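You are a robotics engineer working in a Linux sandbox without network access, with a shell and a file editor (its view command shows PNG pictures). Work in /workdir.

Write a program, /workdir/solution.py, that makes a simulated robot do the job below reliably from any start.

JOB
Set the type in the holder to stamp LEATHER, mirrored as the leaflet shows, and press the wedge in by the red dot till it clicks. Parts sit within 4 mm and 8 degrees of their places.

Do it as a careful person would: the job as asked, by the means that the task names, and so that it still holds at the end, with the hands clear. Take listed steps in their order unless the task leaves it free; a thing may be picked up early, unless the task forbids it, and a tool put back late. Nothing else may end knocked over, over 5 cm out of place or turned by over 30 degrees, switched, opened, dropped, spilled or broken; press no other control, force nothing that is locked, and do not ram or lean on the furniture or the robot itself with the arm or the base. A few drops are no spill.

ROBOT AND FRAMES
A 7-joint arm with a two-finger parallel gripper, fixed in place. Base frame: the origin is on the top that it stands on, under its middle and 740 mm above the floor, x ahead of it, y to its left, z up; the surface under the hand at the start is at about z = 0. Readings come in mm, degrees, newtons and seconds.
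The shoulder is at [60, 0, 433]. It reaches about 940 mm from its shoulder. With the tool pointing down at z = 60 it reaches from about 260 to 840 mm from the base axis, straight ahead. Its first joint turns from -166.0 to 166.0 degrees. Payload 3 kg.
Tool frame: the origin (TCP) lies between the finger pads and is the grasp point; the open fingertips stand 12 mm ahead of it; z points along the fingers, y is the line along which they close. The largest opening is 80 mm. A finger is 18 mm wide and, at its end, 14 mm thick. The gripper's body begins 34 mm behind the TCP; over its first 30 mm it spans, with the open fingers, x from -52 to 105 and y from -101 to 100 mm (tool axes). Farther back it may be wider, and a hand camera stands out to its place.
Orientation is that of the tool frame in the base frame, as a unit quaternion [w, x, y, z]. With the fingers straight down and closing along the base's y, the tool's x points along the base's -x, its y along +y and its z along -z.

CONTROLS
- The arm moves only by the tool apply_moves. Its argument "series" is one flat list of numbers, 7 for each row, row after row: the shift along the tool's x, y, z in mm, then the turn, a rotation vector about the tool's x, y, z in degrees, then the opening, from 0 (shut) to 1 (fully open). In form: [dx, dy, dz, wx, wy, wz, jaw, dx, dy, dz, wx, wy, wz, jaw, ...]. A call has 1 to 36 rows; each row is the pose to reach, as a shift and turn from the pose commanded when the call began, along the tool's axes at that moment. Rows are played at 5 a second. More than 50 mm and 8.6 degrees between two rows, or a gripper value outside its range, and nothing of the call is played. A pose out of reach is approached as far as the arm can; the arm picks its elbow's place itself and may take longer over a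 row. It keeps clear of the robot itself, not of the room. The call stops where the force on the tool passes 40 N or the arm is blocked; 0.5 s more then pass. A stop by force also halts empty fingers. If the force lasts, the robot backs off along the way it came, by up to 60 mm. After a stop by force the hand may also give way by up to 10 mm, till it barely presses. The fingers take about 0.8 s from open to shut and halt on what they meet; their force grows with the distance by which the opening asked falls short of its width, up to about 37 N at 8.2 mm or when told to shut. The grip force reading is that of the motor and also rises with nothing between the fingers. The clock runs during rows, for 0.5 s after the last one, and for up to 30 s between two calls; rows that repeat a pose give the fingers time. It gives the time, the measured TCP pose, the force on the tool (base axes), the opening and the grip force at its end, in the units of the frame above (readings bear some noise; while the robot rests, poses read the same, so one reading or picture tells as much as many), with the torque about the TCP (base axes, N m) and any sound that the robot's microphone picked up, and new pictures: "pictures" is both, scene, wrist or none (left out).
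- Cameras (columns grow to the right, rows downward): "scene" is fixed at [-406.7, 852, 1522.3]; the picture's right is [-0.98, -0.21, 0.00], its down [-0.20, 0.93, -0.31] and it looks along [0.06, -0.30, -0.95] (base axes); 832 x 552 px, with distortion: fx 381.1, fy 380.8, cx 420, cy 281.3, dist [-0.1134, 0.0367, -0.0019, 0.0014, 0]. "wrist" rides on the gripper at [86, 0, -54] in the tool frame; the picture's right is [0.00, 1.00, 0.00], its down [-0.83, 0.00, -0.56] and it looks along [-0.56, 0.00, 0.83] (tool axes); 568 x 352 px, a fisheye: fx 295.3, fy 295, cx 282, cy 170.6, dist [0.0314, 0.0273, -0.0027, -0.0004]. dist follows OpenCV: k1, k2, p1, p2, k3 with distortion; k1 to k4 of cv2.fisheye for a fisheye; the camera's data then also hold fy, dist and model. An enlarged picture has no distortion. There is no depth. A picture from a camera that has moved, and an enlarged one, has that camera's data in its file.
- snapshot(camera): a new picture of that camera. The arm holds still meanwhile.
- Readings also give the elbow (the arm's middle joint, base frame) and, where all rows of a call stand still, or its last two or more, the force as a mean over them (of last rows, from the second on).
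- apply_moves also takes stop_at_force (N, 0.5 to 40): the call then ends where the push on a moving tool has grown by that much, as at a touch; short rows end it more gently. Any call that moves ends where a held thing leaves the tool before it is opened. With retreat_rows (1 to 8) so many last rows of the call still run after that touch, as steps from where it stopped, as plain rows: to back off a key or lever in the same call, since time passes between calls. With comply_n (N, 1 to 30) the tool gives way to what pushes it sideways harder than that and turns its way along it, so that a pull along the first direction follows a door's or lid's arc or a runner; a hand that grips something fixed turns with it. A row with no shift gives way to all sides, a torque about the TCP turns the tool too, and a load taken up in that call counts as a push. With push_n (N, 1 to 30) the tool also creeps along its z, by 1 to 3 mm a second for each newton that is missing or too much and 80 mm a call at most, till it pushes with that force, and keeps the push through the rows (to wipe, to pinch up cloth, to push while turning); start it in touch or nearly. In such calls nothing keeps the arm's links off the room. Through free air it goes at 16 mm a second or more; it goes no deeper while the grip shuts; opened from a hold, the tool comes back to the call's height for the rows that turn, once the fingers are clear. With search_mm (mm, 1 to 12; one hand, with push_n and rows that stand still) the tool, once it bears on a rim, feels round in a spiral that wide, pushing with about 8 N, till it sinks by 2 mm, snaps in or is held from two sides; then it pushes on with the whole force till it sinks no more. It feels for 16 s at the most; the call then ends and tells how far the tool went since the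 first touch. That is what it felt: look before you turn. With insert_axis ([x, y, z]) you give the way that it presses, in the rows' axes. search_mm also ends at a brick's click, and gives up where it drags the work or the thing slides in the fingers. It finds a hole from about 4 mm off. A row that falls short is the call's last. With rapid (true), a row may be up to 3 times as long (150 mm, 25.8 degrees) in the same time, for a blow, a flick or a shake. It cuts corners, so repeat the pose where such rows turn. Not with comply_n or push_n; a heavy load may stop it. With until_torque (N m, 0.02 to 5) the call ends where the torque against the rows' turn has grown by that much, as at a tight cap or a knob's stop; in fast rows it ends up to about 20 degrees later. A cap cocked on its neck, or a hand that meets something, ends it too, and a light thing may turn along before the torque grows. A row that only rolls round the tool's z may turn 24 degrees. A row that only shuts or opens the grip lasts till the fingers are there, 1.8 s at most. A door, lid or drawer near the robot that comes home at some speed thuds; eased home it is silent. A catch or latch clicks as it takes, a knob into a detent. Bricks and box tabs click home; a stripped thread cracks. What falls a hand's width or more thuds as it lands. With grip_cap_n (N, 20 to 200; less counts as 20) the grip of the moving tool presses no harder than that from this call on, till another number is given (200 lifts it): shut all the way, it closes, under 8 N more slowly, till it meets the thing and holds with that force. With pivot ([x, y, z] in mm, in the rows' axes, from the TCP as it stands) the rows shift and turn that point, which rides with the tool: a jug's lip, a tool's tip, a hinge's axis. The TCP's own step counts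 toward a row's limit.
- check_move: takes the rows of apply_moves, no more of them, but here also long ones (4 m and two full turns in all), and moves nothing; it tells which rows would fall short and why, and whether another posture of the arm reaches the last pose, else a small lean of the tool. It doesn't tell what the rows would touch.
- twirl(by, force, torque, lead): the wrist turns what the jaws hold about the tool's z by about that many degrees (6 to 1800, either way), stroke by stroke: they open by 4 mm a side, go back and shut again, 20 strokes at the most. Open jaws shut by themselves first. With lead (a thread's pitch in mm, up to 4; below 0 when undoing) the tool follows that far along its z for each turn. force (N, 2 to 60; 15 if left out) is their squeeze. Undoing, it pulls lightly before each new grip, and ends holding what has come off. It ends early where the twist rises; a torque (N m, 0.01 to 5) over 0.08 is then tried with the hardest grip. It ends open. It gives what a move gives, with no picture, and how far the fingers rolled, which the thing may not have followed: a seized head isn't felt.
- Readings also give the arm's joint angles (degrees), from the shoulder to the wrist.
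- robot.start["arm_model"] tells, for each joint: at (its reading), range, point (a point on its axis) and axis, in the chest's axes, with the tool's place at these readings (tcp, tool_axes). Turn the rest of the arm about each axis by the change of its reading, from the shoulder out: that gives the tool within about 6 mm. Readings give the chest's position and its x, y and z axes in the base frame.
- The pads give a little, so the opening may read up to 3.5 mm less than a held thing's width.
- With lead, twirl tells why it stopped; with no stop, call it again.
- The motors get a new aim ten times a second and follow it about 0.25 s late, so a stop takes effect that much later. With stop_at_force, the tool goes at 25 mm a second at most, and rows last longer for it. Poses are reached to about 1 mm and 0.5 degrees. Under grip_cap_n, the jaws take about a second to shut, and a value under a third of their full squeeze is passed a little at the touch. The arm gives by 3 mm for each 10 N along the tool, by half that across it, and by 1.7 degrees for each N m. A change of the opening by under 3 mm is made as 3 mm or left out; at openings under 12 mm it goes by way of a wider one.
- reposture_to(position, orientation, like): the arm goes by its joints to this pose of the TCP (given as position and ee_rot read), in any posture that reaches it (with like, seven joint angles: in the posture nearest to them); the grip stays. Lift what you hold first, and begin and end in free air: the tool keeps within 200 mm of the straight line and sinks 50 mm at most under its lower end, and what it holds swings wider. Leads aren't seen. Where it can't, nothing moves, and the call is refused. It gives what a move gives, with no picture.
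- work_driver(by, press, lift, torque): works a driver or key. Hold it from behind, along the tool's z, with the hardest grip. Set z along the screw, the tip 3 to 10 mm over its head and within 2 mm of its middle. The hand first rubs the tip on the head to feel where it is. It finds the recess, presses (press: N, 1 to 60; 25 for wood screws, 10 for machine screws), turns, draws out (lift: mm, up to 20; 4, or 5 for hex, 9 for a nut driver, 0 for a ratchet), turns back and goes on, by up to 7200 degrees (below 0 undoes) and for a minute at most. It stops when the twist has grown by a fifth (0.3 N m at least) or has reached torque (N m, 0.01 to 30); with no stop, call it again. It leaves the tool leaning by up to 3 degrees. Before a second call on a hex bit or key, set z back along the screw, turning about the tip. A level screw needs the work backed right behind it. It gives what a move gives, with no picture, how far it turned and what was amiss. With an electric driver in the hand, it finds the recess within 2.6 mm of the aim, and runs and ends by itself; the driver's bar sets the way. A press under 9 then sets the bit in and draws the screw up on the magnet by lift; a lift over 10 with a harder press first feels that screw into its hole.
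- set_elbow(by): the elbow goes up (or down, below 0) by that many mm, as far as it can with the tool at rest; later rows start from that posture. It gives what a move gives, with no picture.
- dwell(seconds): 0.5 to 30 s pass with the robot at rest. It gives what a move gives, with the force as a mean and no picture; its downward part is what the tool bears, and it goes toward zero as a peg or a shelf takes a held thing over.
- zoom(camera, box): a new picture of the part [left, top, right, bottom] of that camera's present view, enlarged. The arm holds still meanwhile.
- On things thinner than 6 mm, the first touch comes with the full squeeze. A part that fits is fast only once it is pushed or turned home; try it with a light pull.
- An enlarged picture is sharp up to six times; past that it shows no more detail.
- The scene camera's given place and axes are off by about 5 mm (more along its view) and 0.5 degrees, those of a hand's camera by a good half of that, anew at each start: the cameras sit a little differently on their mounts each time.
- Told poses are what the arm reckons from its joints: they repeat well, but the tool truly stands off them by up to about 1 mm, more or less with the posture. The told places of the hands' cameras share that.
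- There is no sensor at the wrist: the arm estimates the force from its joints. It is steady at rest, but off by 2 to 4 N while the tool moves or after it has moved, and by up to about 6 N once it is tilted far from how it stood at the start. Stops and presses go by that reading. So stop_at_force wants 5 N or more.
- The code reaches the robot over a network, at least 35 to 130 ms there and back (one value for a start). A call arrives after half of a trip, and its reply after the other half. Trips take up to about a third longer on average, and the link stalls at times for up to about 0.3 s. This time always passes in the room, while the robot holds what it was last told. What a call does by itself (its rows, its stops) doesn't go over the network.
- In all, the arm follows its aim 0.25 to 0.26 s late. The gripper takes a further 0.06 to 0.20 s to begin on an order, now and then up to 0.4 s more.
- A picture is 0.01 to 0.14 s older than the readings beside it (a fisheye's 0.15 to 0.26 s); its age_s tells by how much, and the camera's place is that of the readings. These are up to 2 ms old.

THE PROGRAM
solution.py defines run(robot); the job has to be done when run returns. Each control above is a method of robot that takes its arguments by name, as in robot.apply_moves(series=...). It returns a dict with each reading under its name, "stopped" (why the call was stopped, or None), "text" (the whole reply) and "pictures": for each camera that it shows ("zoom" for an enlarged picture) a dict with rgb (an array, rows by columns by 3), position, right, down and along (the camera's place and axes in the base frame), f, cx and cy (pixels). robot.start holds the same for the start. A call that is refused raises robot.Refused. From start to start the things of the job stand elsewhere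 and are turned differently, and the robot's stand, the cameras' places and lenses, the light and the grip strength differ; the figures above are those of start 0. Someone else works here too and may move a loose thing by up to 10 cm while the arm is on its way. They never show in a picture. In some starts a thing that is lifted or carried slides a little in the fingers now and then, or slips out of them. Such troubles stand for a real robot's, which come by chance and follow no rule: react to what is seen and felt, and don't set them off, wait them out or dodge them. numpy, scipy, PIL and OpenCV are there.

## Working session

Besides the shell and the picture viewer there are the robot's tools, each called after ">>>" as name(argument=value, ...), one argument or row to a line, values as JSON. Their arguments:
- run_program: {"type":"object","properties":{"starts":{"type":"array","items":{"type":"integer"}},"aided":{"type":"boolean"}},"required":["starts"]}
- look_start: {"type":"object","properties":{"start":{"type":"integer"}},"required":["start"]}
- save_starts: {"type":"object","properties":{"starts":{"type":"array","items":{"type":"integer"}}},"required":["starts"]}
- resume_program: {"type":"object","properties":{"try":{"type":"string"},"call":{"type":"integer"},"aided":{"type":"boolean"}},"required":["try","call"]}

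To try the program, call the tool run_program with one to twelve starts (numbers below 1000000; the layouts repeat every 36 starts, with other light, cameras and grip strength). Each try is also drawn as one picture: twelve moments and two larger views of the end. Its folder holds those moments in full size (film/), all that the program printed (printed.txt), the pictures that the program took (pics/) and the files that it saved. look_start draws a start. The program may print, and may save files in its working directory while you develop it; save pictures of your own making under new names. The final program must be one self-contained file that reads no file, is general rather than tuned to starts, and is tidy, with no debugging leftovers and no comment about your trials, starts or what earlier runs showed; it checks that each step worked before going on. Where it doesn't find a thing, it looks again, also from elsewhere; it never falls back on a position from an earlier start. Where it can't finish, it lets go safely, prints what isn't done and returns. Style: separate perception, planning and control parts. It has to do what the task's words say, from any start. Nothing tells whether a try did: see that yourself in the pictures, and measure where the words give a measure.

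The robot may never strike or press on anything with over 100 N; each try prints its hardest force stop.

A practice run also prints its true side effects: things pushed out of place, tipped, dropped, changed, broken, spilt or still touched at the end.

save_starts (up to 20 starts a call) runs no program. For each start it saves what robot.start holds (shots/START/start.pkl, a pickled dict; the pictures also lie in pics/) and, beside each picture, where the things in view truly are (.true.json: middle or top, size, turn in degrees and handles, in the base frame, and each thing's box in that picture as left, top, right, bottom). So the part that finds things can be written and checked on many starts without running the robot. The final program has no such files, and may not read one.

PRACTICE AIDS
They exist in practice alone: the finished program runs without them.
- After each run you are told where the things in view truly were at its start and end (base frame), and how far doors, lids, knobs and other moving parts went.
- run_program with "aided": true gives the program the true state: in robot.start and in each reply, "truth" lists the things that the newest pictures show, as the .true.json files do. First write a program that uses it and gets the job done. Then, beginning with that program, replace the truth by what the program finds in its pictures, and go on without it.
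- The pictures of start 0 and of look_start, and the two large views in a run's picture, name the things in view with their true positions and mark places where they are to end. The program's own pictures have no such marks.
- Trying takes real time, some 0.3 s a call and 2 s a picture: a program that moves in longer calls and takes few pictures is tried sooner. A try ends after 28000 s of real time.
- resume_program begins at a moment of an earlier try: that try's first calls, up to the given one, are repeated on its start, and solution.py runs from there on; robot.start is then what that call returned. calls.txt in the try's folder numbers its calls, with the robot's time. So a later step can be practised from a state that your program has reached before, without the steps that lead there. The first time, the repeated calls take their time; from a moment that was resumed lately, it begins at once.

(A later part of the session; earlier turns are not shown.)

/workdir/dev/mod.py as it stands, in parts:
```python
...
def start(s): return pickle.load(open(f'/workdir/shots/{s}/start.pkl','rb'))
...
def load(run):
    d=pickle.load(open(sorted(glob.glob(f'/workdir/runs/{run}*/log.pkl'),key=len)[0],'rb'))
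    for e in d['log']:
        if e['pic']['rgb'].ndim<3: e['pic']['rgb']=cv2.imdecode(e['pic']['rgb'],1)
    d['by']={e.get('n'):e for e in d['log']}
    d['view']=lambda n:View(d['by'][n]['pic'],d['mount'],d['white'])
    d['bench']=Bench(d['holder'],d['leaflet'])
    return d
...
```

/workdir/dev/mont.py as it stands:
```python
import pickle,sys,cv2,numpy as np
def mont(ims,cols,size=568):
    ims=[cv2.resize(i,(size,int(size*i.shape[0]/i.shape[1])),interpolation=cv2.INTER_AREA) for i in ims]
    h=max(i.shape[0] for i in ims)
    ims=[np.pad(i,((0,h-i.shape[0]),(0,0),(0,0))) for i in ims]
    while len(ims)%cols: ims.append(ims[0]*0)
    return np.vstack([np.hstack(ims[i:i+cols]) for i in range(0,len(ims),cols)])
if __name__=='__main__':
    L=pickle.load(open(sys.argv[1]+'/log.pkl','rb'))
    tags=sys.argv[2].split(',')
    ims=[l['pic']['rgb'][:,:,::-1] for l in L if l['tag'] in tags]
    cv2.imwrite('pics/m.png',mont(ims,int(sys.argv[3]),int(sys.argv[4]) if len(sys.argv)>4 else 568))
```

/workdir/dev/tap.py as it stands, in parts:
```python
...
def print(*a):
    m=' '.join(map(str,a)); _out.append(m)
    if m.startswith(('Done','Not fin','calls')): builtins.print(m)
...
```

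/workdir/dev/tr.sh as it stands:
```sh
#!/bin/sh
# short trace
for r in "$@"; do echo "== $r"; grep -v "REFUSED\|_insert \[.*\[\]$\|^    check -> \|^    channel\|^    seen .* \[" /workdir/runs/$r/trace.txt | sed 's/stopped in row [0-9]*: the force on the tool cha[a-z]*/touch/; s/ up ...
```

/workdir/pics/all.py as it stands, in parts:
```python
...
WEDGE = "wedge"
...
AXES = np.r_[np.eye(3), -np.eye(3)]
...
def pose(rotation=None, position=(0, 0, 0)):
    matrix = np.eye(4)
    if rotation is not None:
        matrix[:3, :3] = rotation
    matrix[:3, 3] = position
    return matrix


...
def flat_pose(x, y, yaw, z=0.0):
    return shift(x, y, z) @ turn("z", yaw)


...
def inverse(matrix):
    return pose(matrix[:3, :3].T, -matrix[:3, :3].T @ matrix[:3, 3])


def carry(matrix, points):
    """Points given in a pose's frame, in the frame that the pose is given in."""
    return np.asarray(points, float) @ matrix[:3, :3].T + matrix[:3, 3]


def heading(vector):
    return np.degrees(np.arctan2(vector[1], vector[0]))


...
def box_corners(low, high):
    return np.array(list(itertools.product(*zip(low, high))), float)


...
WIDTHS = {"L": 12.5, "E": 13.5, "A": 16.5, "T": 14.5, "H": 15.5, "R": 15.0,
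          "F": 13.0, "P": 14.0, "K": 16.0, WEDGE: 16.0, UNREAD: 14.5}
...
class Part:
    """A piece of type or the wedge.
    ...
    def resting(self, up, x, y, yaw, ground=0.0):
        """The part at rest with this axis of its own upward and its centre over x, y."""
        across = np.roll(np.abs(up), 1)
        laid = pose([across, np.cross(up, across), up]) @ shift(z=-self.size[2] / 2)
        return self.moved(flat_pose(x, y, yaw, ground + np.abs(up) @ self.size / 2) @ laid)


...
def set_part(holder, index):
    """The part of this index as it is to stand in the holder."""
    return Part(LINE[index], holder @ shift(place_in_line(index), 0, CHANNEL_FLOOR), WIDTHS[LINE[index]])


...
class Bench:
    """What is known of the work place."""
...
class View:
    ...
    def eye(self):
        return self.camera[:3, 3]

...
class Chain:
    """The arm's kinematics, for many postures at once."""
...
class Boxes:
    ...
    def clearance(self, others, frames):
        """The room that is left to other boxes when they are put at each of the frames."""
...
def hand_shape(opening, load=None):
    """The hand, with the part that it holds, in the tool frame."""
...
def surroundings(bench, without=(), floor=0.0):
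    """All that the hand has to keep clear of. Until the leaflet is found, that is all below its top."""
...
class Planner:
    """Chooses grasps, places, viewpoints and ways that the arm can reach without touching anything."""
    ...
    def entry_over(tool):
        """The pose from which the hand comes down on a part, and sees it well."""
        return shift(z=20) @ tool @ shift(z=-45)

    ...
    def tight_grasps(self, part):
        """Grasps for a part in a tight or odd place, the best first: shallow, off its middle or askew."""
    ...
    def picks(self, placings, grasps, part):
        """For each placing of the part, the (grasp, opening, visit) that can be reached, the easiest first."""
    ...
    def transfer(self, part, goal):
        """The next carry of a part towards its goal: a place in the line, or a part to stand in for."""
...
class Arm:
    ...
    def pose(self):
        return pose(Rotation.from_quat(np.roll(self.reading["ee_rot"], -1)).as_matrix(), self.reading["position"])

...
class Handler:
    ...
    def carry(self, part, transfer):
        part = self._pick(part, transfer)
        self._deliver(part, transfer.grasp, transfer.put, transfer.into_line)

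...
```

>>> run_program(
  starts=[100,101,102,103,104,105,106,107,108,109,110,111],
)

```text
start 100: the program ran to its end; ended at 442 s after 305 calls; force stops 0; side effects: none; picture: runs/027_start100/film.png
truly, at the start (base frame, mm): letter l type middle [271.0, -157.0, 12.0], turned -135.0 degrees; letter e type middle [253.0, -117.0, 12.0], turned 114.0 degrees; letter a type middle [669.0, -35.0, 12.0], turned -38.0 degrees; letter t type middle [300.0, -231.0, 12.0], turned -65.0 degrees; letter h type middle [768.0, -337.0, 12.0], turned -52.0 degrees; letter e type middle [664.0, -314.0, 12.0], turned 99.0 degrees; letter r type middle [128.0, -232.0, 12.0], turned -7.0 degrees; locking wedge middle [819.0, -75.0, 8.0], turned -32.0 degrees; letter f type middle [225.0, -175.0, 12.0], turned -3.0 degrees; letter p type middle [655.0, -105.0, 12.0], turned 5.0 degrees; stamp leaflet middle [556.0, 138.0, 133.0], turned 1.0 degrees; letter k type middle [725.0, -175.0, 12.0], turned -6.0 degrees
truly, at the end (base frame, mm): letter l type middle [528.0, -155.0, 36.0], turned 0.0 degrees; letter e type middle [455.0, -155.0, 36.0], turned -1.0 degrees; letter a type middle [500.0, -155.0, 36.0], turned 0.0 degrees; letter t type middle [485.0, -155.0, 36.0], turned 0.0 degrees; letter h type middle [470.0, -155.0, 36.0], turned 0.0 degrees; letter e type middle [515.0, -155.0, 36.0], turned 0.0 degrees; letter r type middle [440.0, -155.0, 36.0], turned 0.0 degrees; locking wedge middle [424.0, -155.0, 35.0], turned 0.0 degrees; letter p type middle [655.0, -105.0, 12.0], turned 5.0 degrees; stamp leaflet middle [556.0, 138.0, 133.0], turned 1.0 degrees; letter k type middle [725.0, -175.0, 12.0], turned -6.0 degrees; letter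 f type middle [225.0, -175.0, 12.0], turned -3.0 degrees
Done: the line is set for LEATHER, mirrored, and the wedge has clicked.
calls 305 pics 72 t 441.6 cpu 38 setbacks 0 slips 0 refusals 0

start 101: the program ran to its end; ended at 375 s after 262 calls; force stops 0; side effects: none; picture: runs/027_start101/film.png
truly, at the start (base frame, mm): letter l type middle [334.0, 72.0, 12.0], turned -66.0 degrees; letter e type middle [447.0, 26.0, 12.0], turned 41.0 degrees; letter a type middle [517.0, -320.0, 12.0], turned 109.0 degrees; letter t type middle [375.0, -215.0, 12.0], turned 110.0 degrees; letter h type middle [538.0, -468.0, 12.0], turned -6.0 degrees; letter e type middle [475.0, -232.0, 12.0], turned -65.0 degrees; letter r type middle [272.0, 68.0, 12.0], turned 144.0 degrees; locking wedge middle [718.0, -411.0, 8.0], turned -108.0 degrees; letter p type middle [672.0, -254.0, 12.0], turned -40.0 degrees; letter k type middle [672.0, -353.0, 12.0], turned -51.0 degrees; letter f type middle [318.0, 0.0, 12.0], turned -48.0 degrees
truly, at the end (base frame, mm): letter l type middle [547.0, -200.0, 36.0], turned -45.0 degrees; letter e type middle [538.0, -191.0, 36.0], turned -45.0 degrees; letter a type middle [527.0, -180.0, 36.0], turned -45.0 degrees; letter t type middle [516.0, -169.0, 36.0], turned -45.0 degrees; letter h type middle [506.0, -158.0, 36.0], turned -45.0 degrees; letter e type middle [495.0, -149.0, 36.0], turned -45.0 degrees; letter r type middle [485.0, -138.0, 36.0], turned -45.0 degrees; locking wedge middle [473.0, -126.0, 35.0], turned -45.0 degrees; letter p type middle [672.0, -254.0, 12.0], turned -40.0 degrees; letter k type middle [672.0, -353.0, 12.0], turned -51.0 degrees; letter f type middle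 [318.0, 0.0, 12.0], turned -48.0 degrees; stamp leaflet middle [792.0, 0.0, 133.0], turned -43.0 degrees
Done: the line is set for LEATHER, mirrored, and the wedge has clicked.
calls 262 pics 68 t 375.1 cpu 22 setbacks 0 slips 0 refusals 0

start 102: the program ran to its end; ended at 648 s after 436 calls; force stops 0; side effects: none; picture: runs/027_start102/film.png
truly, at the start (base frame, mm): letter l type middle [308.0, -283.0, 12.0], turned -162.0 degrees; letter e type middle [361.0, -341.0, 12.0], turned 174.0 degrees; letter a type middle [260.0, -633.0, 12.0], turned -8.0 degrees; letter t type middle [183.0, -244.0, 12.0], turned 12.0 degrees; letter h type middle [283.0, -700.0, 12.0], turned 26.0 degrees; letter e type middle [217.0, -626.0, 12.0], turned 43.0 degrees; letter r type middle [226.0, -100.0, 12.0], turned -22.0 degrees; locking wedge middle [175.0, -752.0, 8.0], turned -172.0 degrees; stamp leaflet middle [554.0, -481.0, 133.0], turned -91.0 degrees; letter f type middle [225.0, -225.0, 12.0], turned -93.0 degrees
truly, at the end (base frame, mm): letter l type middle [245.0, -528.0, 36.0], turned -90.0 degrees; letter e type middle [245.0, -455.0, 36.0], turned -89.0 degrees; letter a type middle [245.0, -500.0, 36.0], turned -90.0 degrees; letter t type middle [245.0, -485.0, 36.0], turned -90.0 degrees; letter h type middle [245.0, -470.0, 36.0], turned 90.0 degrees; letter e type middle [245.0, -515.0, 36.0], turned -90.0 degrees; letter r type middle [245.0, -440.0, 36.0], turned -90.0 degrees; locking wedge middle [245.0, -424.0, 35.0], turned -90.0 degrees; letter p type middle [295.0, -655.0, 12.0], turned -85.0 degrees; stamp leaflet middle [554.0, -481.0, 133.0], turned -91.0 degrees; letter k type middle [225.0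, -725.0, 12.0], turned -96.0 degrees; letter f type middle [225.0, -225.0, 12.0], turned -93.0 degrees
Done: the line is set for LEATHER, mirrored, and the wedge has clicked.
calls 436 pics 120 t 648.4 cpu 75 setbacks 3 slips 3 refusals 0

start 103: the program ran to its end; ended at 615 s after 404 calls; force stops 0; side effects: none; picture: runs/027_start103/film.png
truly, at the start (base frame, mm): letter l type middle [276.0, -3.0, 12.0], turned -147.0 degrees; letter e type middle [517.0, 35.0, 12.0], turned 151.0 degrees; letter a type middle [703.0, 74.0, 12.0], turned -91.0 degrees; letter t type middle [418.0, -196.0, 12.0], turned 68.0 degrees; letter h type middle [892.0, -61.0, 12.0], turned -128.0 degrees; letter e type middle [676.0, -97.0, 12.0], turned -85.0 degrees; letter r type middle [209.0, -150.0, 12.0], turned 32.0 degrees; locking wedge middle [793.0, 158.0, 8.0], turned -94.0 degrees; letter f type middle [225.0, -75.0, 12.0], turned -3.0 degrees
truly, at the end (base frame, mm): letter l type middle [528.0, -55.0, 36.0], turned 0.0 degrees; letter e type middle [455.0, -55.0, 36.0], turned 0.0 degrees; letter a type middle [500.0, -55.0, 36.0], turned 0.0 degrees; letter t type middle [485.0, -55.0, 36.0], turned 0.0 degrees; letter h type middle [470.0, -55.0, 36.0], turned 180.0 degrees; letter e type middle [515.0, -55.0, 36.0], turned 0.0 degrees; letter r type middle [441.0, -55.0, 36.0], turned 0.0 degrees; locking wedge middle [793.0, 158.0, 8.0], turned -94.0 degrees; letter p type middle [655.0, -5.0, 12.0], turned 5.0 degrees; stamp leaflet middle [548.0, 208.0, 133.0], turned 2.0 degrees; letter k type middle [725.0, -75.0, 12.0], turned -6.0 degrees
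Not finished: the wedge cannot be reached. Left to do: set the wedge, press the wedge home.
calls 404 pics 115 t 614.9 cpu 101 setbacks 4 slips 3 refusals 1

start 104: the program ran to its end; ended at 437 s after 302 calls; force stops 0; side effects: none; picture: runs/027_start104/film.png
truly, at the start (base frame, mm): letter l type middle [181.0, 287.0, 12.0], turned 111.0 degrees; letter e type middle [114.0, 303.0, 12.0], turned -87.0 degrees; letter a type middle [126.0, 692.0, 12.0], turned -135.0 degrees; letter t type middle [266.0, 369.0, 12.0], turned -61.0 degrees; letter h type middle [272.0, 793.0, 12.0], turned 17.0 degrees; letter e type middle [303.0, 462.0, 12.0], turned 123.0 degrees; letter r type middle [247.0, 97.0, 12.0], turned -132.0 degrees; locking wedge middle [171.0, 625.0, 8.0], turned -104.0 degrees; letter f type middle [175.0, 225.0, 12.0], turned 87.0 degrees
truly, at the end (base frame, mm): letter l type middle [154.0, 528.0, 36.0], turned 90.0 degrees; letter e type middle [155.0, 455.0, 36.0], turned 90.0 degrees; letter a type middle [155.0, 500.0, 36.0], turned 90.0 degrees; letter t type middle [155.0, 485.0, 36.0], turned 90.0 degrees; letter h type middle [154.0, 470.0, 36.0], turned -90.0 degrees; letter e type middle [154.0, 515.0, 36.0], turned 90.0 degrees; letter r type middle [154.0, 441.0, 36.0], turned 90.0 degrees; locking wedge middle [155.0, 424.0, 35.0], turned 90.0 degrees; stamp leaflet middle [-71.0, 505.0, 133.0], turned 89.0 degrees; letter p type middle [105.0, 655.0, 12.0], turned 95.0 degrees; letter k type middle [175.0, 725.0, 12.0], turned 84.0 degrees; letter f type middle [175.0, 225.0, 12.0], turned 87.0 degrees
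Done: the line is set for LEATHER, mirrored, and the wedge has clicked.
calls 302 pics 76 t 437.2 cpu 24 setbacks 1 slips 0 refusals 1

start 105: the program ran to its end; ended at 449 s after 300 calls; force stops 0; side effects: none; picture: runs/027_start105/film.png
truly, at the start (base frame, mm): letter l type middle [377.0, 43.0, 12.0], turned -102.0 degrees; letter e type middle [532.0, 46.0, 12.0], turned -21.0 degrees; letter a type middle [697.0, -322.0, 12.0], turned -79.0 degrees; letter t type middle [303.0, -206.0, 12.0], turned -141.0 degrees; letter h type middle [701.0, -454.0, 12.0], turned 95.0 degrees; letter e type middle [636.0, -177.0, 12.0], turned -158.0 degrees; letter r type middle [257.0, 58.0, 12.0], turned -119.0 degrees; locking wedge middle [734.0, -286.0, 8.0], turned 139.0 degrees; letter f type middle [318.0, 0.0, 12.0], turned -48.0 degrees; stamp leaflet middle [790.0, -59.0, 133.0], turned -58.0 degrees
truly, at the end (base frame, mm): letter l type middle [547.0, -200.0, 36.0], turned -45.0 degrees; letter e type middle [538.0, -191.0, 36.0], turned -45.0 degrees; letter a type middle [527.0, -180.0, 36.0], turned -45.0 degrees; letter t type middle [516.0, -169.0, 36.0], turned -45.0 degrees; letter h type middle [505.0, -159.0, 36.0], turned 135.0 degrees; letter e type middle [495.0, -148.0, 36.0], turned -45.0 degrees; letter r type middle [485.0, -138.0, 36.0], turned -45.0 degrees; locking wedge middle [473.0, -126.0, 35.0], turned -45.0 degrees; letter p type middle [672.0, -254.0, 12.0], turned -40.0 degrees; stamp leaflet middle [790.0, -59.0, 133.0], turned -58.0 degrees; letter f type middle [318.0, 0.0, 12.0], turned -48.0 degrees; letter k type middle [672.0, -353.0, 12.0], turned -51.0 degrees
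Done: the line is set for LEATHER, mirrored, and the wedge has clicked.
calls 300 pics 75 t 448.6 cpu 23 setbacks 1 slips 0 refusals 0

start 106: the program ran to its end; ended at 461 s after 342 calls; force stops 0; side effects: none; picture: runs/027_start106/film.png
truly, at the start (base frame, mm): letter l type middle [195.0, 266.0, 12.0], turned -110.0 degrees; letter e type middle [301.0, 258.0, 12.0], turned -2.0 degrees; letter a type middle [752.0, 307.0, 12.0], turned -130.0 degrees; letter t type middle [353.0, 100.0, 12.0], turned 22.0 degrees; letter h type middle [797.0, 180.0, 12.0], turned 173.0 degrees; letter e type middle [638.0, 149.0, 12.0], turned 12.0 degrees; letter r type middle [231.0, 152.0, 12.0], turned 150.0 degrees; locking wedge middle [808.0, 329.0, 8.0], turned 76.0 degrees; letter f type middle [225.0, 225.0, 12.0], turned -3.0 degrees; stamp leaflet middle [534.0, 497.0, 133.0], turned -2.0 degrees
truly, at the end (base frame, mm): letter l type middle [528.0, 245.0, 36.0], turned 0.0 degrees; letter e type middle [515.0, 245.0, 36.0], turned 0.0 degrees; letter a type middle [500.0, 245.0, 36.0], turned 0.0 degrees; letter t type middle [485.0, 245.0, 36.0], turned 0.0 degrees; letter h type middle [470.0, 245.0, 36.0], turned 180.0 degrees; letter e type middle [455.0, 245.0, 36.0], turned 0.0 degrees; letter r type middle [441.0, 245.0, 36.0], turned -1.0 degrees; locking wedge middle [424.0, 245.0, 35.0], turned 0.0 degrees; letter p type middle [655.0, 295.0, 12.0], turned 5.0 degrees; stamp leaflet middle [534.0, 497.0, 133.0], turned -2.0 degrees; letter k type middle [725.0, 225.0, 12.0], turned -6.0 degrees; letter f type middle [225.0, 225.0, 12.0], turned -3.0 degrees
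Done: the line is set for LEATHER, mirrored, and the wedge has clicked.
calls 342 pics 91 t 460.6 cpu 26 setbacks 2 slips 2 refusals 0

start 107: the program ran to its end; ended at 468 s after 316 calls; force stops 0; side effects: none; picture: runs/027_start107/film.png
truly, at the start (base frame, mm): letter l type middle [266.0, -10.0, 12.0], turned -42.0 degrees; letter e type middle [353.0, -79.0, 12.0], turned 12.0 degrees; letter a type middle [723.0, -171.0, 12.0], turned -126.0 degrees; letter t type middle [367.0, -238.0, 12.0], turned 122.0 degrees; letter h type middle [580.0, -431.0, 12.0], turned 103.0 degrees; letter e type middle [622.0, -323.0, 12.0], turned -105.0 degrees; locking wedge middle [679.0, -430.0, 8.0], turned -133.0 degrees; letter p type middle [672.0, -254.0, 12.0], turned -40.0 degrees; letter k type middle [672.0, -353.0, 12.0], turned -51.0 degrees; stamp leaflet middle [732.0, 46.0, 133.0], turned -47.0 degrees; letter f type middle [318.0, 0.0, 12.0], turned -48.0 degrees
truly, at the end (base frame, mm): letter l type middle [547.0, -200.0, 36.0], turned -45.0 degrees; letter e type middle [495.0, -148.0, 36.0], turned -45.0 degrees; letter a type middle [527.0, -180.0, 36.0], turned -45.0 degrees; letter t type middle [516.0, -169.0, 36.0], turned -45.0 degrees; letter h type middle [505.0, -159.0, 36.0], turned 135.0 degrees; letter e type middle [538.0, -191.0, 36.0], turned -45.0 degrees; letter r type middle [485.0, -138.0, 36.0], turned -45.0 degrees; locking wedge middle [473.0, -126.0, 35.0], turned -45.0 degrees; letter p type middle [672.0, -254.0, 12.0], turned -40.0 degrees; letter k type middle [672.0, -353.0, 12.0], turned -51.0 degrees; letter f type middle [318.0, 0.0, 12.0], turned -48.0 degrees; stamp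 leaflet middle [732.0, 46.0, 133.0], turned -47.0 degrees
Done: the line is set for LEATHER, mirrored, and the wedge has clicked.
calls 316 pics 84 t 467.8 cpu 38 setbacks 1 slips 1 refusals 0

start 108: the program ran to its end; ended at 966 s after 485 calls; force stops 0; side effects: none; picture: runs/027_start108/film.png
truly, at the start (base frame, mm): letter l type middle [279.0, 298.0, 12.0], turned 44.0 degrees; letter e type middle [190.0, 269.0, 12.0], turned -145.0 degrees; letter a type middle [296.0, -210.0, 12.0], turned -144.0 degrees; letter t type middle [236.0, 170.0, 12.0], turned -124.0 degrees; letter h type middle [225.0, -362.0, 12.0], turned -167.0 degrees; letter e type middle [364.0, -142.0, 12.0], turned 171.0 degrees; letter r type middle [130.0, 343.0, 12.0], turned 13.0 degrees; locking wedge middle [246.0, -265.0, 8.0], turned 30.0 degrees; letter k type middle [225.0, -225.0, 12.0], turned -96.0 degrees; letter p type middle [295.0, -155.0, 12.0], turned -85.0 degrees
truly, at the end (base frame, mm): letter l type middle [245.0, -28.0, 36.0], turned -90.0 degrees; letter e type middle [245.0, 45.0, 36.0], turned -89.0 degrees; letter a type middle [245.0, 0.0, 36.0], turned -90.0 degrees; letter t type middle [245.0, 15.0, 36.0], turned -90.0 degrees; letter h type middle [245.0, 30.0, 36.0], turned -89.0 degrees; letter e type middle [245.0, -15.0, 36.0], turned -90.0 degrees; letter r type middle [245.0, 59.0, 36.0], turned -90.0 degrees; locking wedge middle [246.0, -265.0, 8.0], turned 30.0 degrees; letter k type middle [225.0, -225.0, 12.0], turned -96.0 degrees; letter p type middle [295.0, -155.0, 12.0], turned -85.0 degrees
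Not finished: the wedge was not found. Left to do: set the wedge, press the wedge home.
calls 485 pics 138 t 965.7 cpu 282 setbacks 0 slips 0 refusals 8

start 109: the program ran to its end; ended at 431 s after 300 calls; force stops 0; side effects: none; picture: runs/027_start109/film.png
truly, at the start (base frame, mm): letter l type middle [371.0, 31.0, 12.0], turned 150.0 degrees; letter e type middle [391.0, 93.0, 12.0], turned -172.0 degrees; letter a type middle [623.0, -127.0, 12.0], turned 130.0 degrees; letter t type middle [290.0, -21.0, 12.0], turned -12.0 degrees; letter h type middle [697.0, -440.0, 12.0], turned -80.0 degrees; letter e type middle [570.0, -225.0, 12.0], turned -31.0 degrees; letter r type middle [290.0, 119.0, 12.0], turned -13.0 degrees; locking wedge middle [680.0, -236.0, 8.0], turned -73.0 degrees; stamp leaflet middle [570.0, 136.0, 133.0], turned -46.0 degrees; letter f type middle [247.0, 71.0, 12.0], turned -48.0 degrees
truly, at the end (base frame, mm): letter l type middle [476.0, -129.0, 36.0], turned -45.0 degrees; letter e type middle [424.0, -78.0, 36.0], turned -45.0 degrees; letter a type middle [456.0, -110.0, 36.0], turned -45.0 degrees; letter t type middle [445.0, -98.0, 36.0], turned -45.0 degrees; letter h type middle [434.0, -88.0, 36.0], turned -45.0 degrees; letter e type middle [467.0, -120.0, 36.0], turned -45.0 degrees; letter r type middle [414.0, -68.0, 36.0], turned -45.0 degrees; locking wedge middle [402.0, -56.0, 35.0], turned -45.0 degrees; letter p type middle [601.0, -184.0, 12.0], turned -40.0 degrees; stamp leaflet middle [570.0, 136.0, 133.0], turned -46.0 degrees; letter k type middle [601.0, -283.0, 12.0], turned -51.0 degrees; letter f type middle [247.0, 71.0, 12.0], turned -48.0 degrees
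Done: the line is set for LEATHER, mirrored, and the wedge has clicked.
calls 300 pics 73 t 431.1 cpu 25 setbacks 0 slips 0 refusals 0

start 110: the program ran to its end; ended at 451 s after 294 calls; force stops 0; side effects: none; picture: runs/027_start110/film.png
truly, at the start (base frame, mm): letter l type middle [138.0, -195.0, 12.0], turned 138.0 degrees; letter e type middle [307.0, -127.0, 12.0], turned -8.0 degrees; letter a type middle [617.0, -225.0, 12.0], turned -92.0 degrees; letter t type middle [339.0, -301.0, 12.0], turned 50.0 degrees; letter h type middle [641.0, -118.0, 12.0], turned 122.0 degrees; letter e type middle [577.0, -196.0, 12.0], turned 29.0 degrees; letter r type middle [166.0, -274.0, 12.0], turned 143.0 degrees; locking wedge middle [667.0, -19.0, 8.0], turned -145.0 degrees; letter f type middle [175.0, -225.0, 12.0], turned -3.0 degrees; letter p type middle [605.0, -155.0, 12.0], turned 5.0 degrees; letter k type middle [675.0, -225.0, 12.0], turned -6.0 degrees
truly, at the end (base frame, mm): letter l type middle [478.0, -205.0, 36.0], turned 0.0 degrees; letter e type middle [465.0, -205.0, 36.0], turned 0.0 degrees; letter a type middle [450.0, -205.0, 36.0], turned 0.0 degrees; letter t type middle [435.0, -205.0, 36.0], turned 0.0 degrees; letter h type middle [420.0, -205.0, 36.0], turned -180.0 degrees; letter e type middle [405.0, -205.0, 36.0], turned 0.0 degrees; letter r type middle [390.0, -205.0, 36.0], turned 0.0 degrees; locking wedge middle [374.0, -205.0, 35.0], turned 0.0 degrees; letter p type middle [605.0, -155.0, 12.0], turned 5.0 degrees; stamp leaflet middle [391.0, 71.0, 133.0], turned 3.0 degrees; letter f type middle [175.0, -225.0, 12.0], turned -3.0 degrees; letter k type middle [675.0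, -225.0, 12.0], turned -6.0 degrees
Done: the line is set for LEATHER, mirrored, and the wedge has clicked.
calls 294 pics 74 t 450.5 cpu 43 setbacks 0 slips 0 refusals 0

start 111: the program ran to its end; ended at 577 s after 384 calls; force stops 0; side effects: none; picture: runs/027_start111/film.png
truly, at the start (base frame, mm): letter l type middle [184.0, 418.0, 12.0], turned -44.0 degrees; letter e type middle [337.0, 284.0, 12.0], turned 73.0 degrees; letter a type middle [611.0, 299.0, 12.0], turned -70.0 degrees; letter t type middle [386.0, 330.0, 12.0], turned 135.0 degrees; letter h type middle [815.0, 134.0, 12.0], turned 154.0 degrees; letter e type middle [507.0, 135.0, 12.0], turned -160.0 degrees; letter r type middle [229.0, 326.0, 12.0], turned -15.0 degrees; locking wedge middle [791.0, 315.0, 8.0], turned 143.0 degrees; letter f type middle [225.0, 225.0, 12.0], turned -3.0 degrees
truly, at the end (base frame, mm): letter l type middle [528.0, 245.0, 36.0], turned 0.0 degrees; letter e type middle [515.0, 245.0, 36.0], turned 0.0 degrees; letter a type middle [500.0, 245.0, 36.0], turned 0.0 degrees; letter t type middle [485.0, 245.0, 36.0], turned 0.0 degrees; letter h type middle [470.0, 245.0, 36.0], turned 180.0 degrees; letter e type middle [455.0, 245.0, 36.0], turned 0.0 degrees; letter r type middle [440.0, 245.0, 36.0], turned -1.0 degrees; locking wedge middle [424.0, 245.0, 35.0], turned 180.0 degrees; letter p type middle [655.0, 295.0, 12.0], turned 5.0 degrees; stamp leaflet middle [606.0, 505.0, 133.0], turned 11.0 degrees; letter k type middle [725.0, 225.0, 12.0], turned -6.0 degrees; letter f type middle [225.0, 225.0, 12.0], turned -3.0 degrees
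Done: the line is set for LEATHER, mirrored, and the wedge has clicked.
calls 384 pics 100 t 576.7 cpu 64 setbacks 2 slips 2 refusals 0
```

```bash
cd /workdir; W=220 dev/tr.sh 027_start103 | grep -v "_set_down"; W=220 dev/tr.sh 027_start108 | grep -v "_set_down"; grep REFUSED runs/027_start*/trace.txt | cut -c1-420
```

```text
== 027_start103
 calibrate -> holder [475. -55.7] -0.4 leaflet [549.8 209.9] 2 mount [ 0.7 -0.1 1.3 -0. -0.1 -0.1] t=28
#18 t=28 look_over [184.8 -83.9 0. ]
 face -> NO VIEW
#18 t=28 look_over [474.8 -85.7 0. ]
 scan -> +E[518 35 12] yaw151 +K[727 -77 12] yaw-6 +T[ 417 -196 12] yaw67 +P[657 -6 11] yaw5 +E[678 -99 11] yaw-85
#26 t=34 look_over [764.8 -87.5 0. ]
 scan -> +A[704 74 12] yaw-91 +wedge[795 157 10]? +H[894 -62 12] yaw-128
#31 t=39 search L
#31 t=39 look_over [184.8 -83.9 0. ]
 scan -> +L[277 -2 12] yaw-147 +F[225 -75 12] yaw-3 +R[ 209 -150 12] yaw32
#40 t=50 carry L[277 -2 12] yaw-147 LINE tilt -0->-0 cost 3.6 to [525. -56. 46.5]
#62 t=86 carry E[518 35 12] yaw151 table tilt -0->-0 cost 6.3 to [ 489.4 -160.8 16.1]
 #71 t=97 _pick [41.3 90.9 63.6] F [ 0.8 -0.3 -1.4] w 0.0 stopped in row 4: the held thing left the to []
Trying again: the part slipped out of the fingers.
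#72 t=98 look_over [516.9 34.9 63.6]
 scan -> +E[517 37 12] yaw149
 read_line -> [0] of 1
#80 t=104 carry E[517 37 12] yaw149 table tilt -0->-0 cost 6.2 to [ 489.4 -160.8 16.1]
 scan -> +E[451 77 12] yaw149 -E
Trying again: the E is no longer where it was.
#85 t=111 carry E[451 77 12] yaw149 table tilt -0->-0 cost 10.1 to [ 489.4 -160.8 18. ]
#99 t=134 carry E[ 489 -161 12] yaw0 LINE tilt -0->-0 cost 1.1 to [512.5 -56. 46.5]
 scan -> +E[ 489 -161 12] yaw0
 #108 t=145 _pick [ 12.6 -105.3 76.2] F [ 0.7 -0.2 0.2] w 0.0 stopped in row 5: the held thing left the to []
Trying again: the part slipped out of the fingers.
#108 t=145 look_over [ 487. -161.1 76.2]
 scan -> +unrea[ 509 -153 10]?
 read_line -> [0] of 1
 scan -> +unrea[ 510 -153 10]? -unrea
#117 t=152 carry E[678 -99 11] yaw-85 LINE tilt -0->-0 cost 1.8 to [512.5 -56. 46.5]
#139 t=182 carry A[704 74 12] yaw-91 LINE tilt -0->-0 cost 2.0 to [499. -55.9 46.5]
#161 t=210 carry T[ 417 -196 12] yaw67 LINE tilt -0->-0 cost 1.9 to [482.5 -55.8 46.5]
 seen T None
#182 t=238 carry H[894 -62 12] yaw-128 table tilt 20->20 cost 11.2 to [ 416.7 -172.5 21.7]
#196 t=264 carry H[ 414 -175 11] yaw140 LINE tilt -0->-0 cost 1.2 to [468. -55.7 46.5]
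 scan -> +unrea[ 506 -153 10]? +H[ 414 -175 11] yaw140 -unrea
#218 t=290 examine unrea[ 506 -153 10]?
 scan -> +unrea[ 508 -153 10]? -unrea
 examine -> +unrea[ 511 -153 6] up[1 0 0] yaw2 -unrea
#226 t=297 carry unrea[ 511 -153 6] up[1 0 0] yaw2 table tilt -0->-0 cost 12.9 to [ 534.5 -146.1 14.9]
 #235 t=311 _pick [ 36. -96.7 79.6] F [-0. 0.7 0.2] w 0.0 stopped in row 5: the held thing left the to []
Trying again: the part slipped out of the fingers.
#235 t=311 look_over [ 510.4 -152.7 79.6]
 scan -> +unrea[ 492 -128 10]?
 read_line -> [0, 1, 2, 3, 4] of 5
 scan -> +unrea[ 493 -129 10]? -unrea
#244 t=318 examine unrea[ 493 -129 10]?
 scan -> +unrea[ 491 -129 10]? -unrea
 examine -> +E[ 493 -129 7] up[-1 0 0] yaw14 -unrea
#258 t=348 carry E[ 493 -129 7] up[-1 0 0] yaw14 table tilt -0->-0 cost 12.8 to [ 534.5 -146.1 15.1]
#272 t=380 examine unrea[ 534 -146 7]?
 scan -> +unrea[ 532 -146 10]?
 examine -> +unrea[ 534 -146 6] up[1 0 0] yaw-11 -unrea
#280 t=386 carry unrea[ 534 -146 6] up[1 0 0] yaw-11 table tilt 49->-35 cost 5.3 to [ 471.1 -179.9 20.4]
#296 t=414 examine unrea[ 460 -176 12]?
 scan -> +E[ 461 -176 12] yaw160
 examine -> +E[ 461 -176 12] yaw160 -E
#304 t=425 carry E[ 461 -176 12] yaw160 LINE tilt -0->-0 cost 2.8 to [452.5 -55.6 46.5]
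#325 t=455 carry R[ 209 -150 12] yaw32 table tilt -0->-0 cost 7.8 to [ 399.3 -175.3 16.1]
#341 t=483 carry R[ 399 -175 11] yaw-40 LINE tilt -0->-0 cost 1.2 to [439. -55.5 46.5]
 scan -> +R[ 399 -175 11] yaw-40 +wedge[409 -59 24]?
#362 t=509 examine wedge[409 -59 24]?
 scan -> +unrea[409 -56 43]? -wedge
 examine -> +unrea[409 -56 43]? -unrea
#382 t=569 examine unrea[409 -56 43]?
 scan -> -unrea
 read_line -> [0, 1, 2, 3, 4, 5, 6] of 7
#389 t=589 examine wedge[795 157 10]?
 examine -> +wedge[794 157 8] up[1 0 0] yaw85 -wedge
Not finished: the wedge cannot be reached. Left to do: set the wedge, press the wedge home.
calls 404 pics 115 t 614.9 cpu 101 setbacks 4 slips 3 refusals 1
== 027_start108
 calibrate -> holder [245.1 25.3] -90.1 leaflet [480.4 101.1] -95 mount [-1. 1.9 1.7 0.1 0.1 -0. ] t=41
#24 t=41 look_over [215.4 315.3 0. ]
 scan -> +T[236 171 12] yaw-124 +F[225 276 12] yaw-93 +R[130 344 12] yaw13 +L[280 299 12] yaw44 +E[190 270 11] yaw-145
#32 t=46 look_over [215.1 25.3 0. ]
 scan -> +K[ 225 -226 12] yaw-96 +A[ 296 -211 12] yaw-144 +unrea[ 74 -144 10]? +unrea[ 235 -246 10]? +wedge[ 244 -282 10]? +P[ 295 -156 12] yaw-84
#47 t=54 look_over [ 214.8 -264.7 0. ]
 scan -> +E[ 365 -142 12] yaw171 +H[ 225 -363 12] yaw13 +wedge[ 244 -257 10]? -unrea
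#53 t=62 carry L[280 299 12] yaw44 LINE tilt -0->-0 cost 8.1 to [249. -24.7 50.2]
#78 t=96 carry E[ 365 -142 12] yaw171 table tilt 20->20 cost 16.4 to [307.1 311.3 17. ]
#96 t=128 carry E[305 310 11] yaw-60 LINE tilt -0->-0 cost 8.2 to [249. -12.2 50.2]
 scan -> +E[305 310 11] yaw-60
#119 t=158 carry A[ 296 -211 12] yaw-144 LINE tilt -0->-0 cost 8.9 to [249. 1.3 50.2]
#142 t=192 carry T[236 171 12] yaw-124 table tilt -0->-0 cost 15.9 to [305.4 310.2 19.9]
#156 t=214 carry T[305 310 11] yaw-100 LINE tilt -0->-0 cost 9.1 to [249. 17.8 50.2]
 scan -> +T[305 310 11] yaw-100
#178 t=243 carry H[ 225 -363 12] yaw13 LINE tilt -0->-0 cost 8.6 to [249. 32.3 50.2]
#207 t=282 carry E[190 270 11] yaw-145 LINE tilt -0->-0 cost 10.4 to [249. 47.8 50.2]
#228 t=315 carry R[130 344 12] yaw13 LINE tilt -0->-0 cost 8.6 to [249. 61.3 50.2]
 read_line -> [0, 1, 2, 3, 4, 5, 6] of 7
#253 t=348 examine wedge[ 244 -257 10]?
 examine -> +wedge[ 244 -257 10]? -wedge
#273 t=403 examine wedge[ 244 -257 10]?
 examine -> +wedge[ 244 -257 10]? -wedge
#292 t=462 examine wedge[ 244 -257 10]?
 examine -> +wedge[ 244 -257 10]? -wedge
#311 t=520 examine wedge[ 244 -257 10]?
 examine -> +wedge[ 244 -257 10]? -wedge
#330 t=581 examine wedge[ 244 -282 10]?
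 examine -> +wedge[ 244 -282 10]? -wedge
#349 t=646 examine wedge[ 244 -282 10]?
 examine -> +wedge[ 244 -282 10]? -wedge
#368 t=715 examine wedge[ 244 -282 10]?
 examine -> +wedge[ 244 -282 10]? -wedge
#387 t=780 examine wedge[ 244 -282 10]?
 examine -> +wedge[ 244 -282 10]? -wedge
#406 t=844 search wedge
#406 t=844 look_over [215.4 315.3 0. ]
#411 t=861 search wedge
#411 t=861 look_over [215.1 25.3 0. ]
 scan -> -unrea
#414 t=865 search wedge
#414 t=865 look_over [ 214.8 -264.7 0. ]
#417 t=870 search wedge
#417 t=870 look_over [375.3 245.2 0. ]
#420 t=874 search wedge
#420 t=874 look_over [ 374.9 -194.8 0. ]
#423 t=878 search wedge
#423 t=878 look_over [335.1 25.2 0. ]
#426 t=882 search wedge
#426 t=882 look_over [ 55.3 245.5 0. ]
 scan -> +unrea[ 21 637 10]?
#430 t=886 search wedge
#430 t=886 look_over [ 54.9 -194.5 0. ]
 scan -> +unrea[-218 -96 10]? +unrea[-155 -243 10]?
#438 t=896 search wedge
#438 t=896 look_over [75.1 25.5 0. ]
 face -> NO VIEW
#438 t=896 search wedge
#438 t=896 look_over [245.5 455.3 0. ]
#443 t=904 search wedge
#443 t=904 look_over [ 244.7 -404.7 0. ]
 scan -> +unrea[239 -51 24]?
#449 t=910 examine unrea[239 -51 24]?
 scan -> -unrea
#452 t=914 search wedge
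#452 t=914 look_over [215.4 315.3 0. ]
#455 t=917 search wedge
#455 t=917 look_over [215.1 25.3 0. ]
#459 t=923 search wedge
#459 t=923 look_over [ 214.8 -264.7 0. ]
 face -> NO VIEW
#459 t=923 search wedge
#459 t=923 look_over [375.3 245.2 0. ]
#463 t=931 search wedge
#463 t=931 look_over [ 374.9 -194.8 0. ]
#466 t=935 search wedge
#466 t=935 look_over [335.1 25.2 0. ]
#469 t=938 search wedge
#469 t=938 look_over [ 55.3 245.5 0. ]
 scan -> -unrea
#472 t=942 search wedge
#472 t=942 look_over [ 54.9 -194.5 0. ]
 scan -> -unrea -unrea
#477 t=952 search wedge
#477 t=952 look_over [75.1 25.5 0. ]
 face -> NO VIEW
#477 t=952 search wedge
#477 t=952 look_over [245.5 455.3 0. ]
#481 t=959 search wedge
#481 t=959 look_over [ 244.7 -404.7 0. ]
#485 t=966 search wedge
Not finished: the wedge was not found. Left to do: set the wedge, press the wedge home.
calls 485 pics 138 t 965.7 cpu 282 setbacks 0 slips 0 refusals 8
runs/027_start103/trace.txt:     #335 REFUSED reposture_to it found no way there; nothing moved [-19.8  27.3  -8.4 157.5 140.6   5.8  70. ] [-27.4  27.8   0.  153.5  -0.   -1.3 -77.4] [ 399.3 -175.3   81.1]
runs/027_start104/trace.txt:     #210 REFUSED reposture_to it found no way there; nothing moved [ 53.8  27.2  -8.8 157.7 140.7   6.1  49.3] [ 55.5  27.6  -0.  154.3  -0.   -1.9  -4.5] [273.7 310.6  81.1]
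runs/027_start108/trace.txt:     #33 REFUSED reposture_to it found no way there; nothing moved [ 62.3 -21.3   1.6 163.    0.6  53.2  -0.5] [ 73.8 -61.  -87.5 169.  -58.1  82.3  44.6] [240.8  29.5 209.5]
runs/027_start108/trace.txt:     #35 REFUSED reposture_to it found no way there; nothing moved [ 69.2 -41.8 -44.3 165.9 -29.7  68.1  23.2] [ 73.8 -61.  -87.5 169.  -58.1  82.3  44.6] [240.8  29.5 209.5]
runs/027_start108/trace.txt:     #37 REFUSED reposture_to it found no way there; nothing moved [ 68.8 -47.8 -62.8 168.  -41.   72.5  31.4] [ 73.8 -61.  -87.5 169.  -58.1  82.3  44.6] [240.8  29.5 209.5]
runs/027_start108/trace.txt:     #39 REFUSED reposture_to it found no way there; nothing moved [ 69.1 -50.2 -72.4 169.1 -46.7  73.9  35.2] [ 73.8 -61.  -87.5 169.  -58.1  82.3  44.6] [240.8  29.5 209.5]
runs/027_start108/trace.txt:     #65 REFUSED reposture_to it found no way there; nothing moved [ 58.8   7.7  -0.4 167.7   0.9   4.6  13.6] [-11.9  28.5  22.8 160.7 106.6  -9.4  -6.6] [255.6 -24.7  87.6]
runs/027_start108/trace.txt:     #189 REFUSED reposture_to it found no way there; nothing moved [-64.1  27.2   0.1 151.2   7.4   1.8  95.7] [-63.8  24.8  70.3 157.8 135.2 -28.  -28.2] [272.   -8.6 180.9]
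runs/027_start108/trace.txt:     #191 REFUSED reposture_to it found no way there; nothing moved [-63.8  25.6  34.4 156.2  64.3 -13.3  40.7] [-63.8  24.8  70.3 157.8 135.2 -28.  -28.2] [272.   -8.6 180.9]
runs/027_start108/trace.txt:     #194 REFUSED reposture_to it found no way there; nothing moved [-64.1  25.   70.9 158.1 134.3 -28.1 -27. ] [ -6.1  26.4  29.9 168.7  74.   -9.4  39.2] [255.6  32.3  87.6]
```

```bash
cd /workdir && cat dev/v.py; python3 dev/v.py 027_start108 6 280 254-292
```

```text
from mod import *
# usage: v.py run cols size n|a-b ...
d=load(sys.argv[1]); ims=[]
for a in sys.argv[4:]:
    lo,hi=(a.split('-')*2)[:2]
    for e in d['log']:
        if int(lo)<=e['n']<=int(hi):
            im=e['pic']['rgb'].copy(); cv2.putText(im,'%d %s'%(e['n'],e['tag'][-28:]),(5,28),0,0.9,(255,255,0),2); ims.append(im)
print(len(ims)); show(ims,int(sys.argv[2]),int(sys.argv[3]))
14
```

View /workdir/pics/m.png

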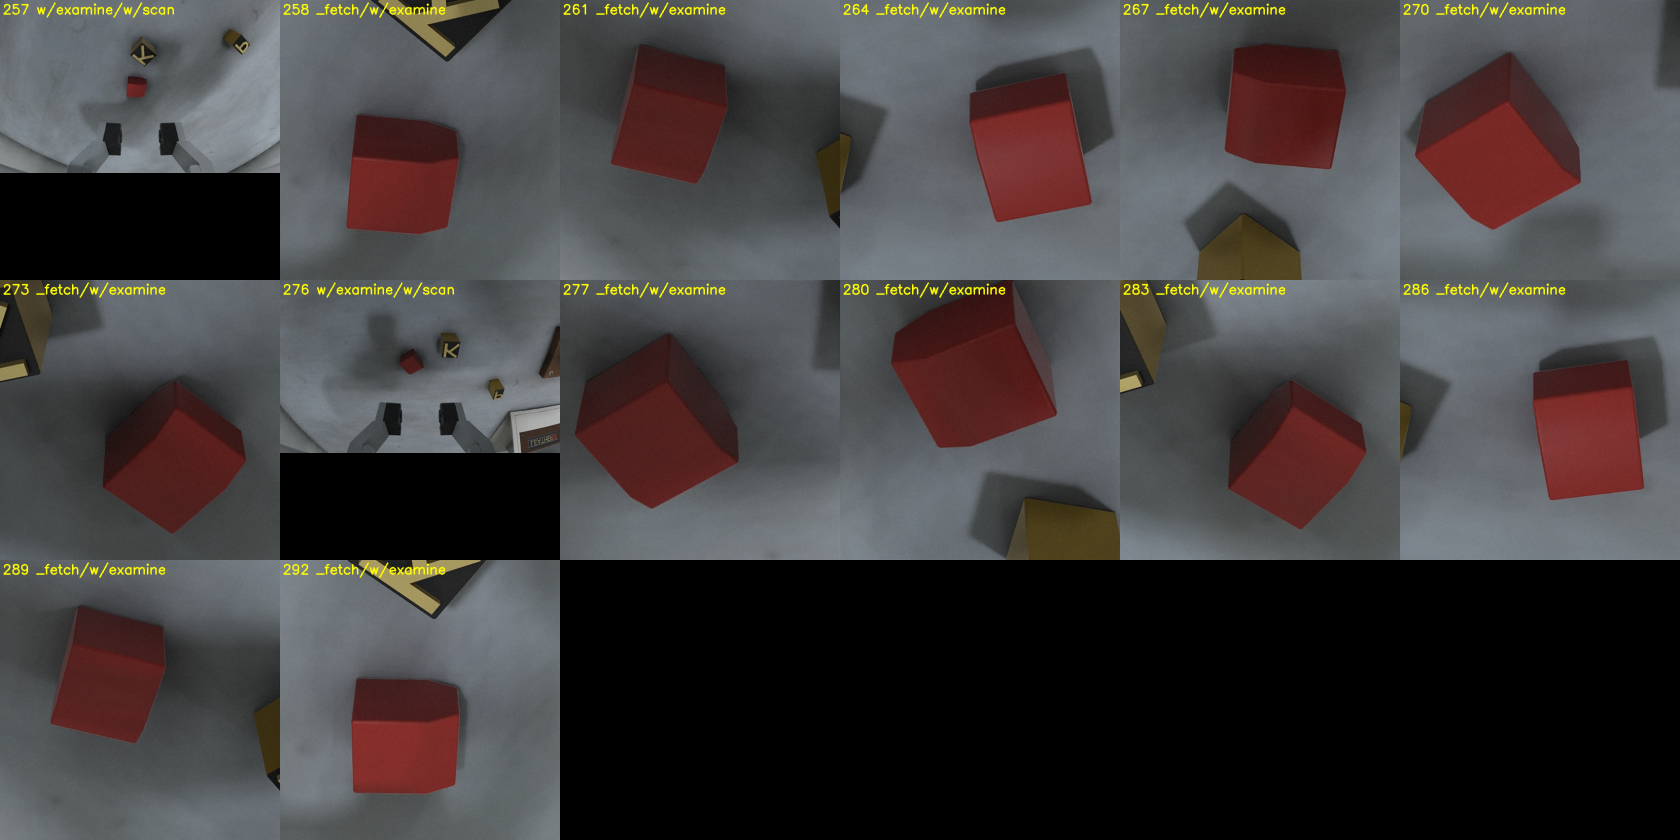

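```bash
cd /workdir && python3 dev/v.py 027_start103 4 440 343-346 364-370 384-386; cat > dev/t24.py <<'E'
from mod import *
d=load('027_start103'); b=Bench(d['holder'],d['leaflet']); b.line=[set_part(b.holder,i) for i in range(7)]
def up(n,x,y,yaw): return Part(n,flat_pose(x,y,yaw),WIDTHS[n])
b.loose=[up('F',225,-75,-3),up('P',657,-6,5),up('K',727,-77,-6)]
E=Part(WEDGE,np.eye(4),16).resting(AXES[0],794,157,0)
E=E.resting(AXES[0],794,157,85-heading(E.pose[:3,2])); print(heading(E.pose[:3,2]))
b.loose.append(E)
b.table_points=[*carry(b.holder,box_corners((-290,-30,0),(290,30,0))),*carry(b.leaflet,[(-210,0,0),(210,0,0)]),*[p.centre for p in b.loose],(894,-62,12),(417,-196,12),(209,-150,12)]
pl=Planner(Chain(start(31)),b)
def blame(T,w,without):
    around=surroundings(b,without); out=[]
    for k,(c,h) in enumerate(zip(around.centres,around.halves)):
        one=copy.copy(around); one.axes,one.centres,one.halves,one.margins=around.axes[k:k+1],around.centres[k:k+1],around.halves[k:k+1],around.margins[k:k+1]
        r=one.clearance(hand_shape(w),T[None])[0]
        if r<0: out.append((k,round(r)))
    return out
if __name__=='__main__':
    print(carry(inverse(b.leaflet),E.centre))
    G=pl.tight_grasps(E); print(len(G))
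    for g in G[::max(1,len(G)//25)]:
        T=E.pose@g.approach; print('tilt %.0f'%np.degrees(np.arctan2(T[2,0],-T[2,2])),'yaw %.0f'%heading(-T[:3,0]),T[:3,3],round(g.cost,1),blame(T,g.width+6,[E]),blame(pl.entry_over(T),g.width+6,[E]),len(pl.picks([E],[g],E)[0]))
    t0=time.time(); t=pl.transfer(E,7); print(t and (t.cost,t.put.pose[:3,3]),time.time()-t0)
E
python3 dev/t24.py
```

```text
7
85.0
[242.2   35.08   8.  ]
25
tilt 20 yaw -1 [798.96 153.82  22.07] 4.3 [] [] 0
tilt -20 yaw 175 [805.63 155.98  16.68] 4.4 [] [] 0
tilt 20 yaw 7 [799.6  157.69  23.5 ] 4.9 [] [] 0
tilt 20 yaw -1 [794.78 154.15  22.26] 5.0 [] [] 0
tilt 20 yaw -1 [803.13 153.49  21.88] 5.8 [] [] 0
tilt -20 yaw 163 [805.16 153.59  16.68] 5.9 [] [] 0
tilt 20 yaw -1 [790.42 154.6   21.89] 6.0 [] [] 0
tilt 20 yaw 11 [799.75 154.83  22.67] 6.1 [] [] 0
tilt 20 yaw 7 [803.98 158.23  23.92] 6.5 [] [] 0
tilt -20 yaw 163 [803.81 154.    24.49] 6.7 [] [] 0
tilt 20 yaw -1 [807.52 153.03  22.29] 7.3 [] [] 0
tilt -20 yaw 171 [808.   158.56  22.29] 7.3 [] [] 0
tilt -20 yaw 179 [807.52 153.03  22.29] 7.3 [] [] 0
tilt -20 yaw -173 [807.91 158.71  23.12] 7.5 [] [] 0
tilt 20 yaw 11 [803.9  155.38  22.48] 7.6 [] [] 0
tilt -20 yaw 159 [804.5  156.97  23.63] 7.9 [] [] 0
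tilt -20 yaw 167 [802.72 151.16  23.63] 7.9 [] [] 0
tilt -20 yaw 150 [805.03 150.63  19.59] 8.3 [] [] 0
tilt 20 yaw 11 [808.05 155.93  22.29] 8.8 [] [] 0
tilt -20 yaw -169 [808.05 155.93  22.29] 8.8 [] [] 0
tilt -20 yaw 159 [808.02 155.62  22.29] 8.8 [] [] 0
tilt -20 yaw 167 [806.4  150.31  22.29] 8.8 [] [] 0
tilt -20 yaw 146 [807.58 152.49  22.84] 10.5 [] [] 0
tilt -20 yaw 154 [804.7  147.49  22.84] 10.5 [] [] 0
tilt -20 yaw 131 [805.95 149.13  22.84] 12.4 [] [] 0
None 1.091886043548584
```

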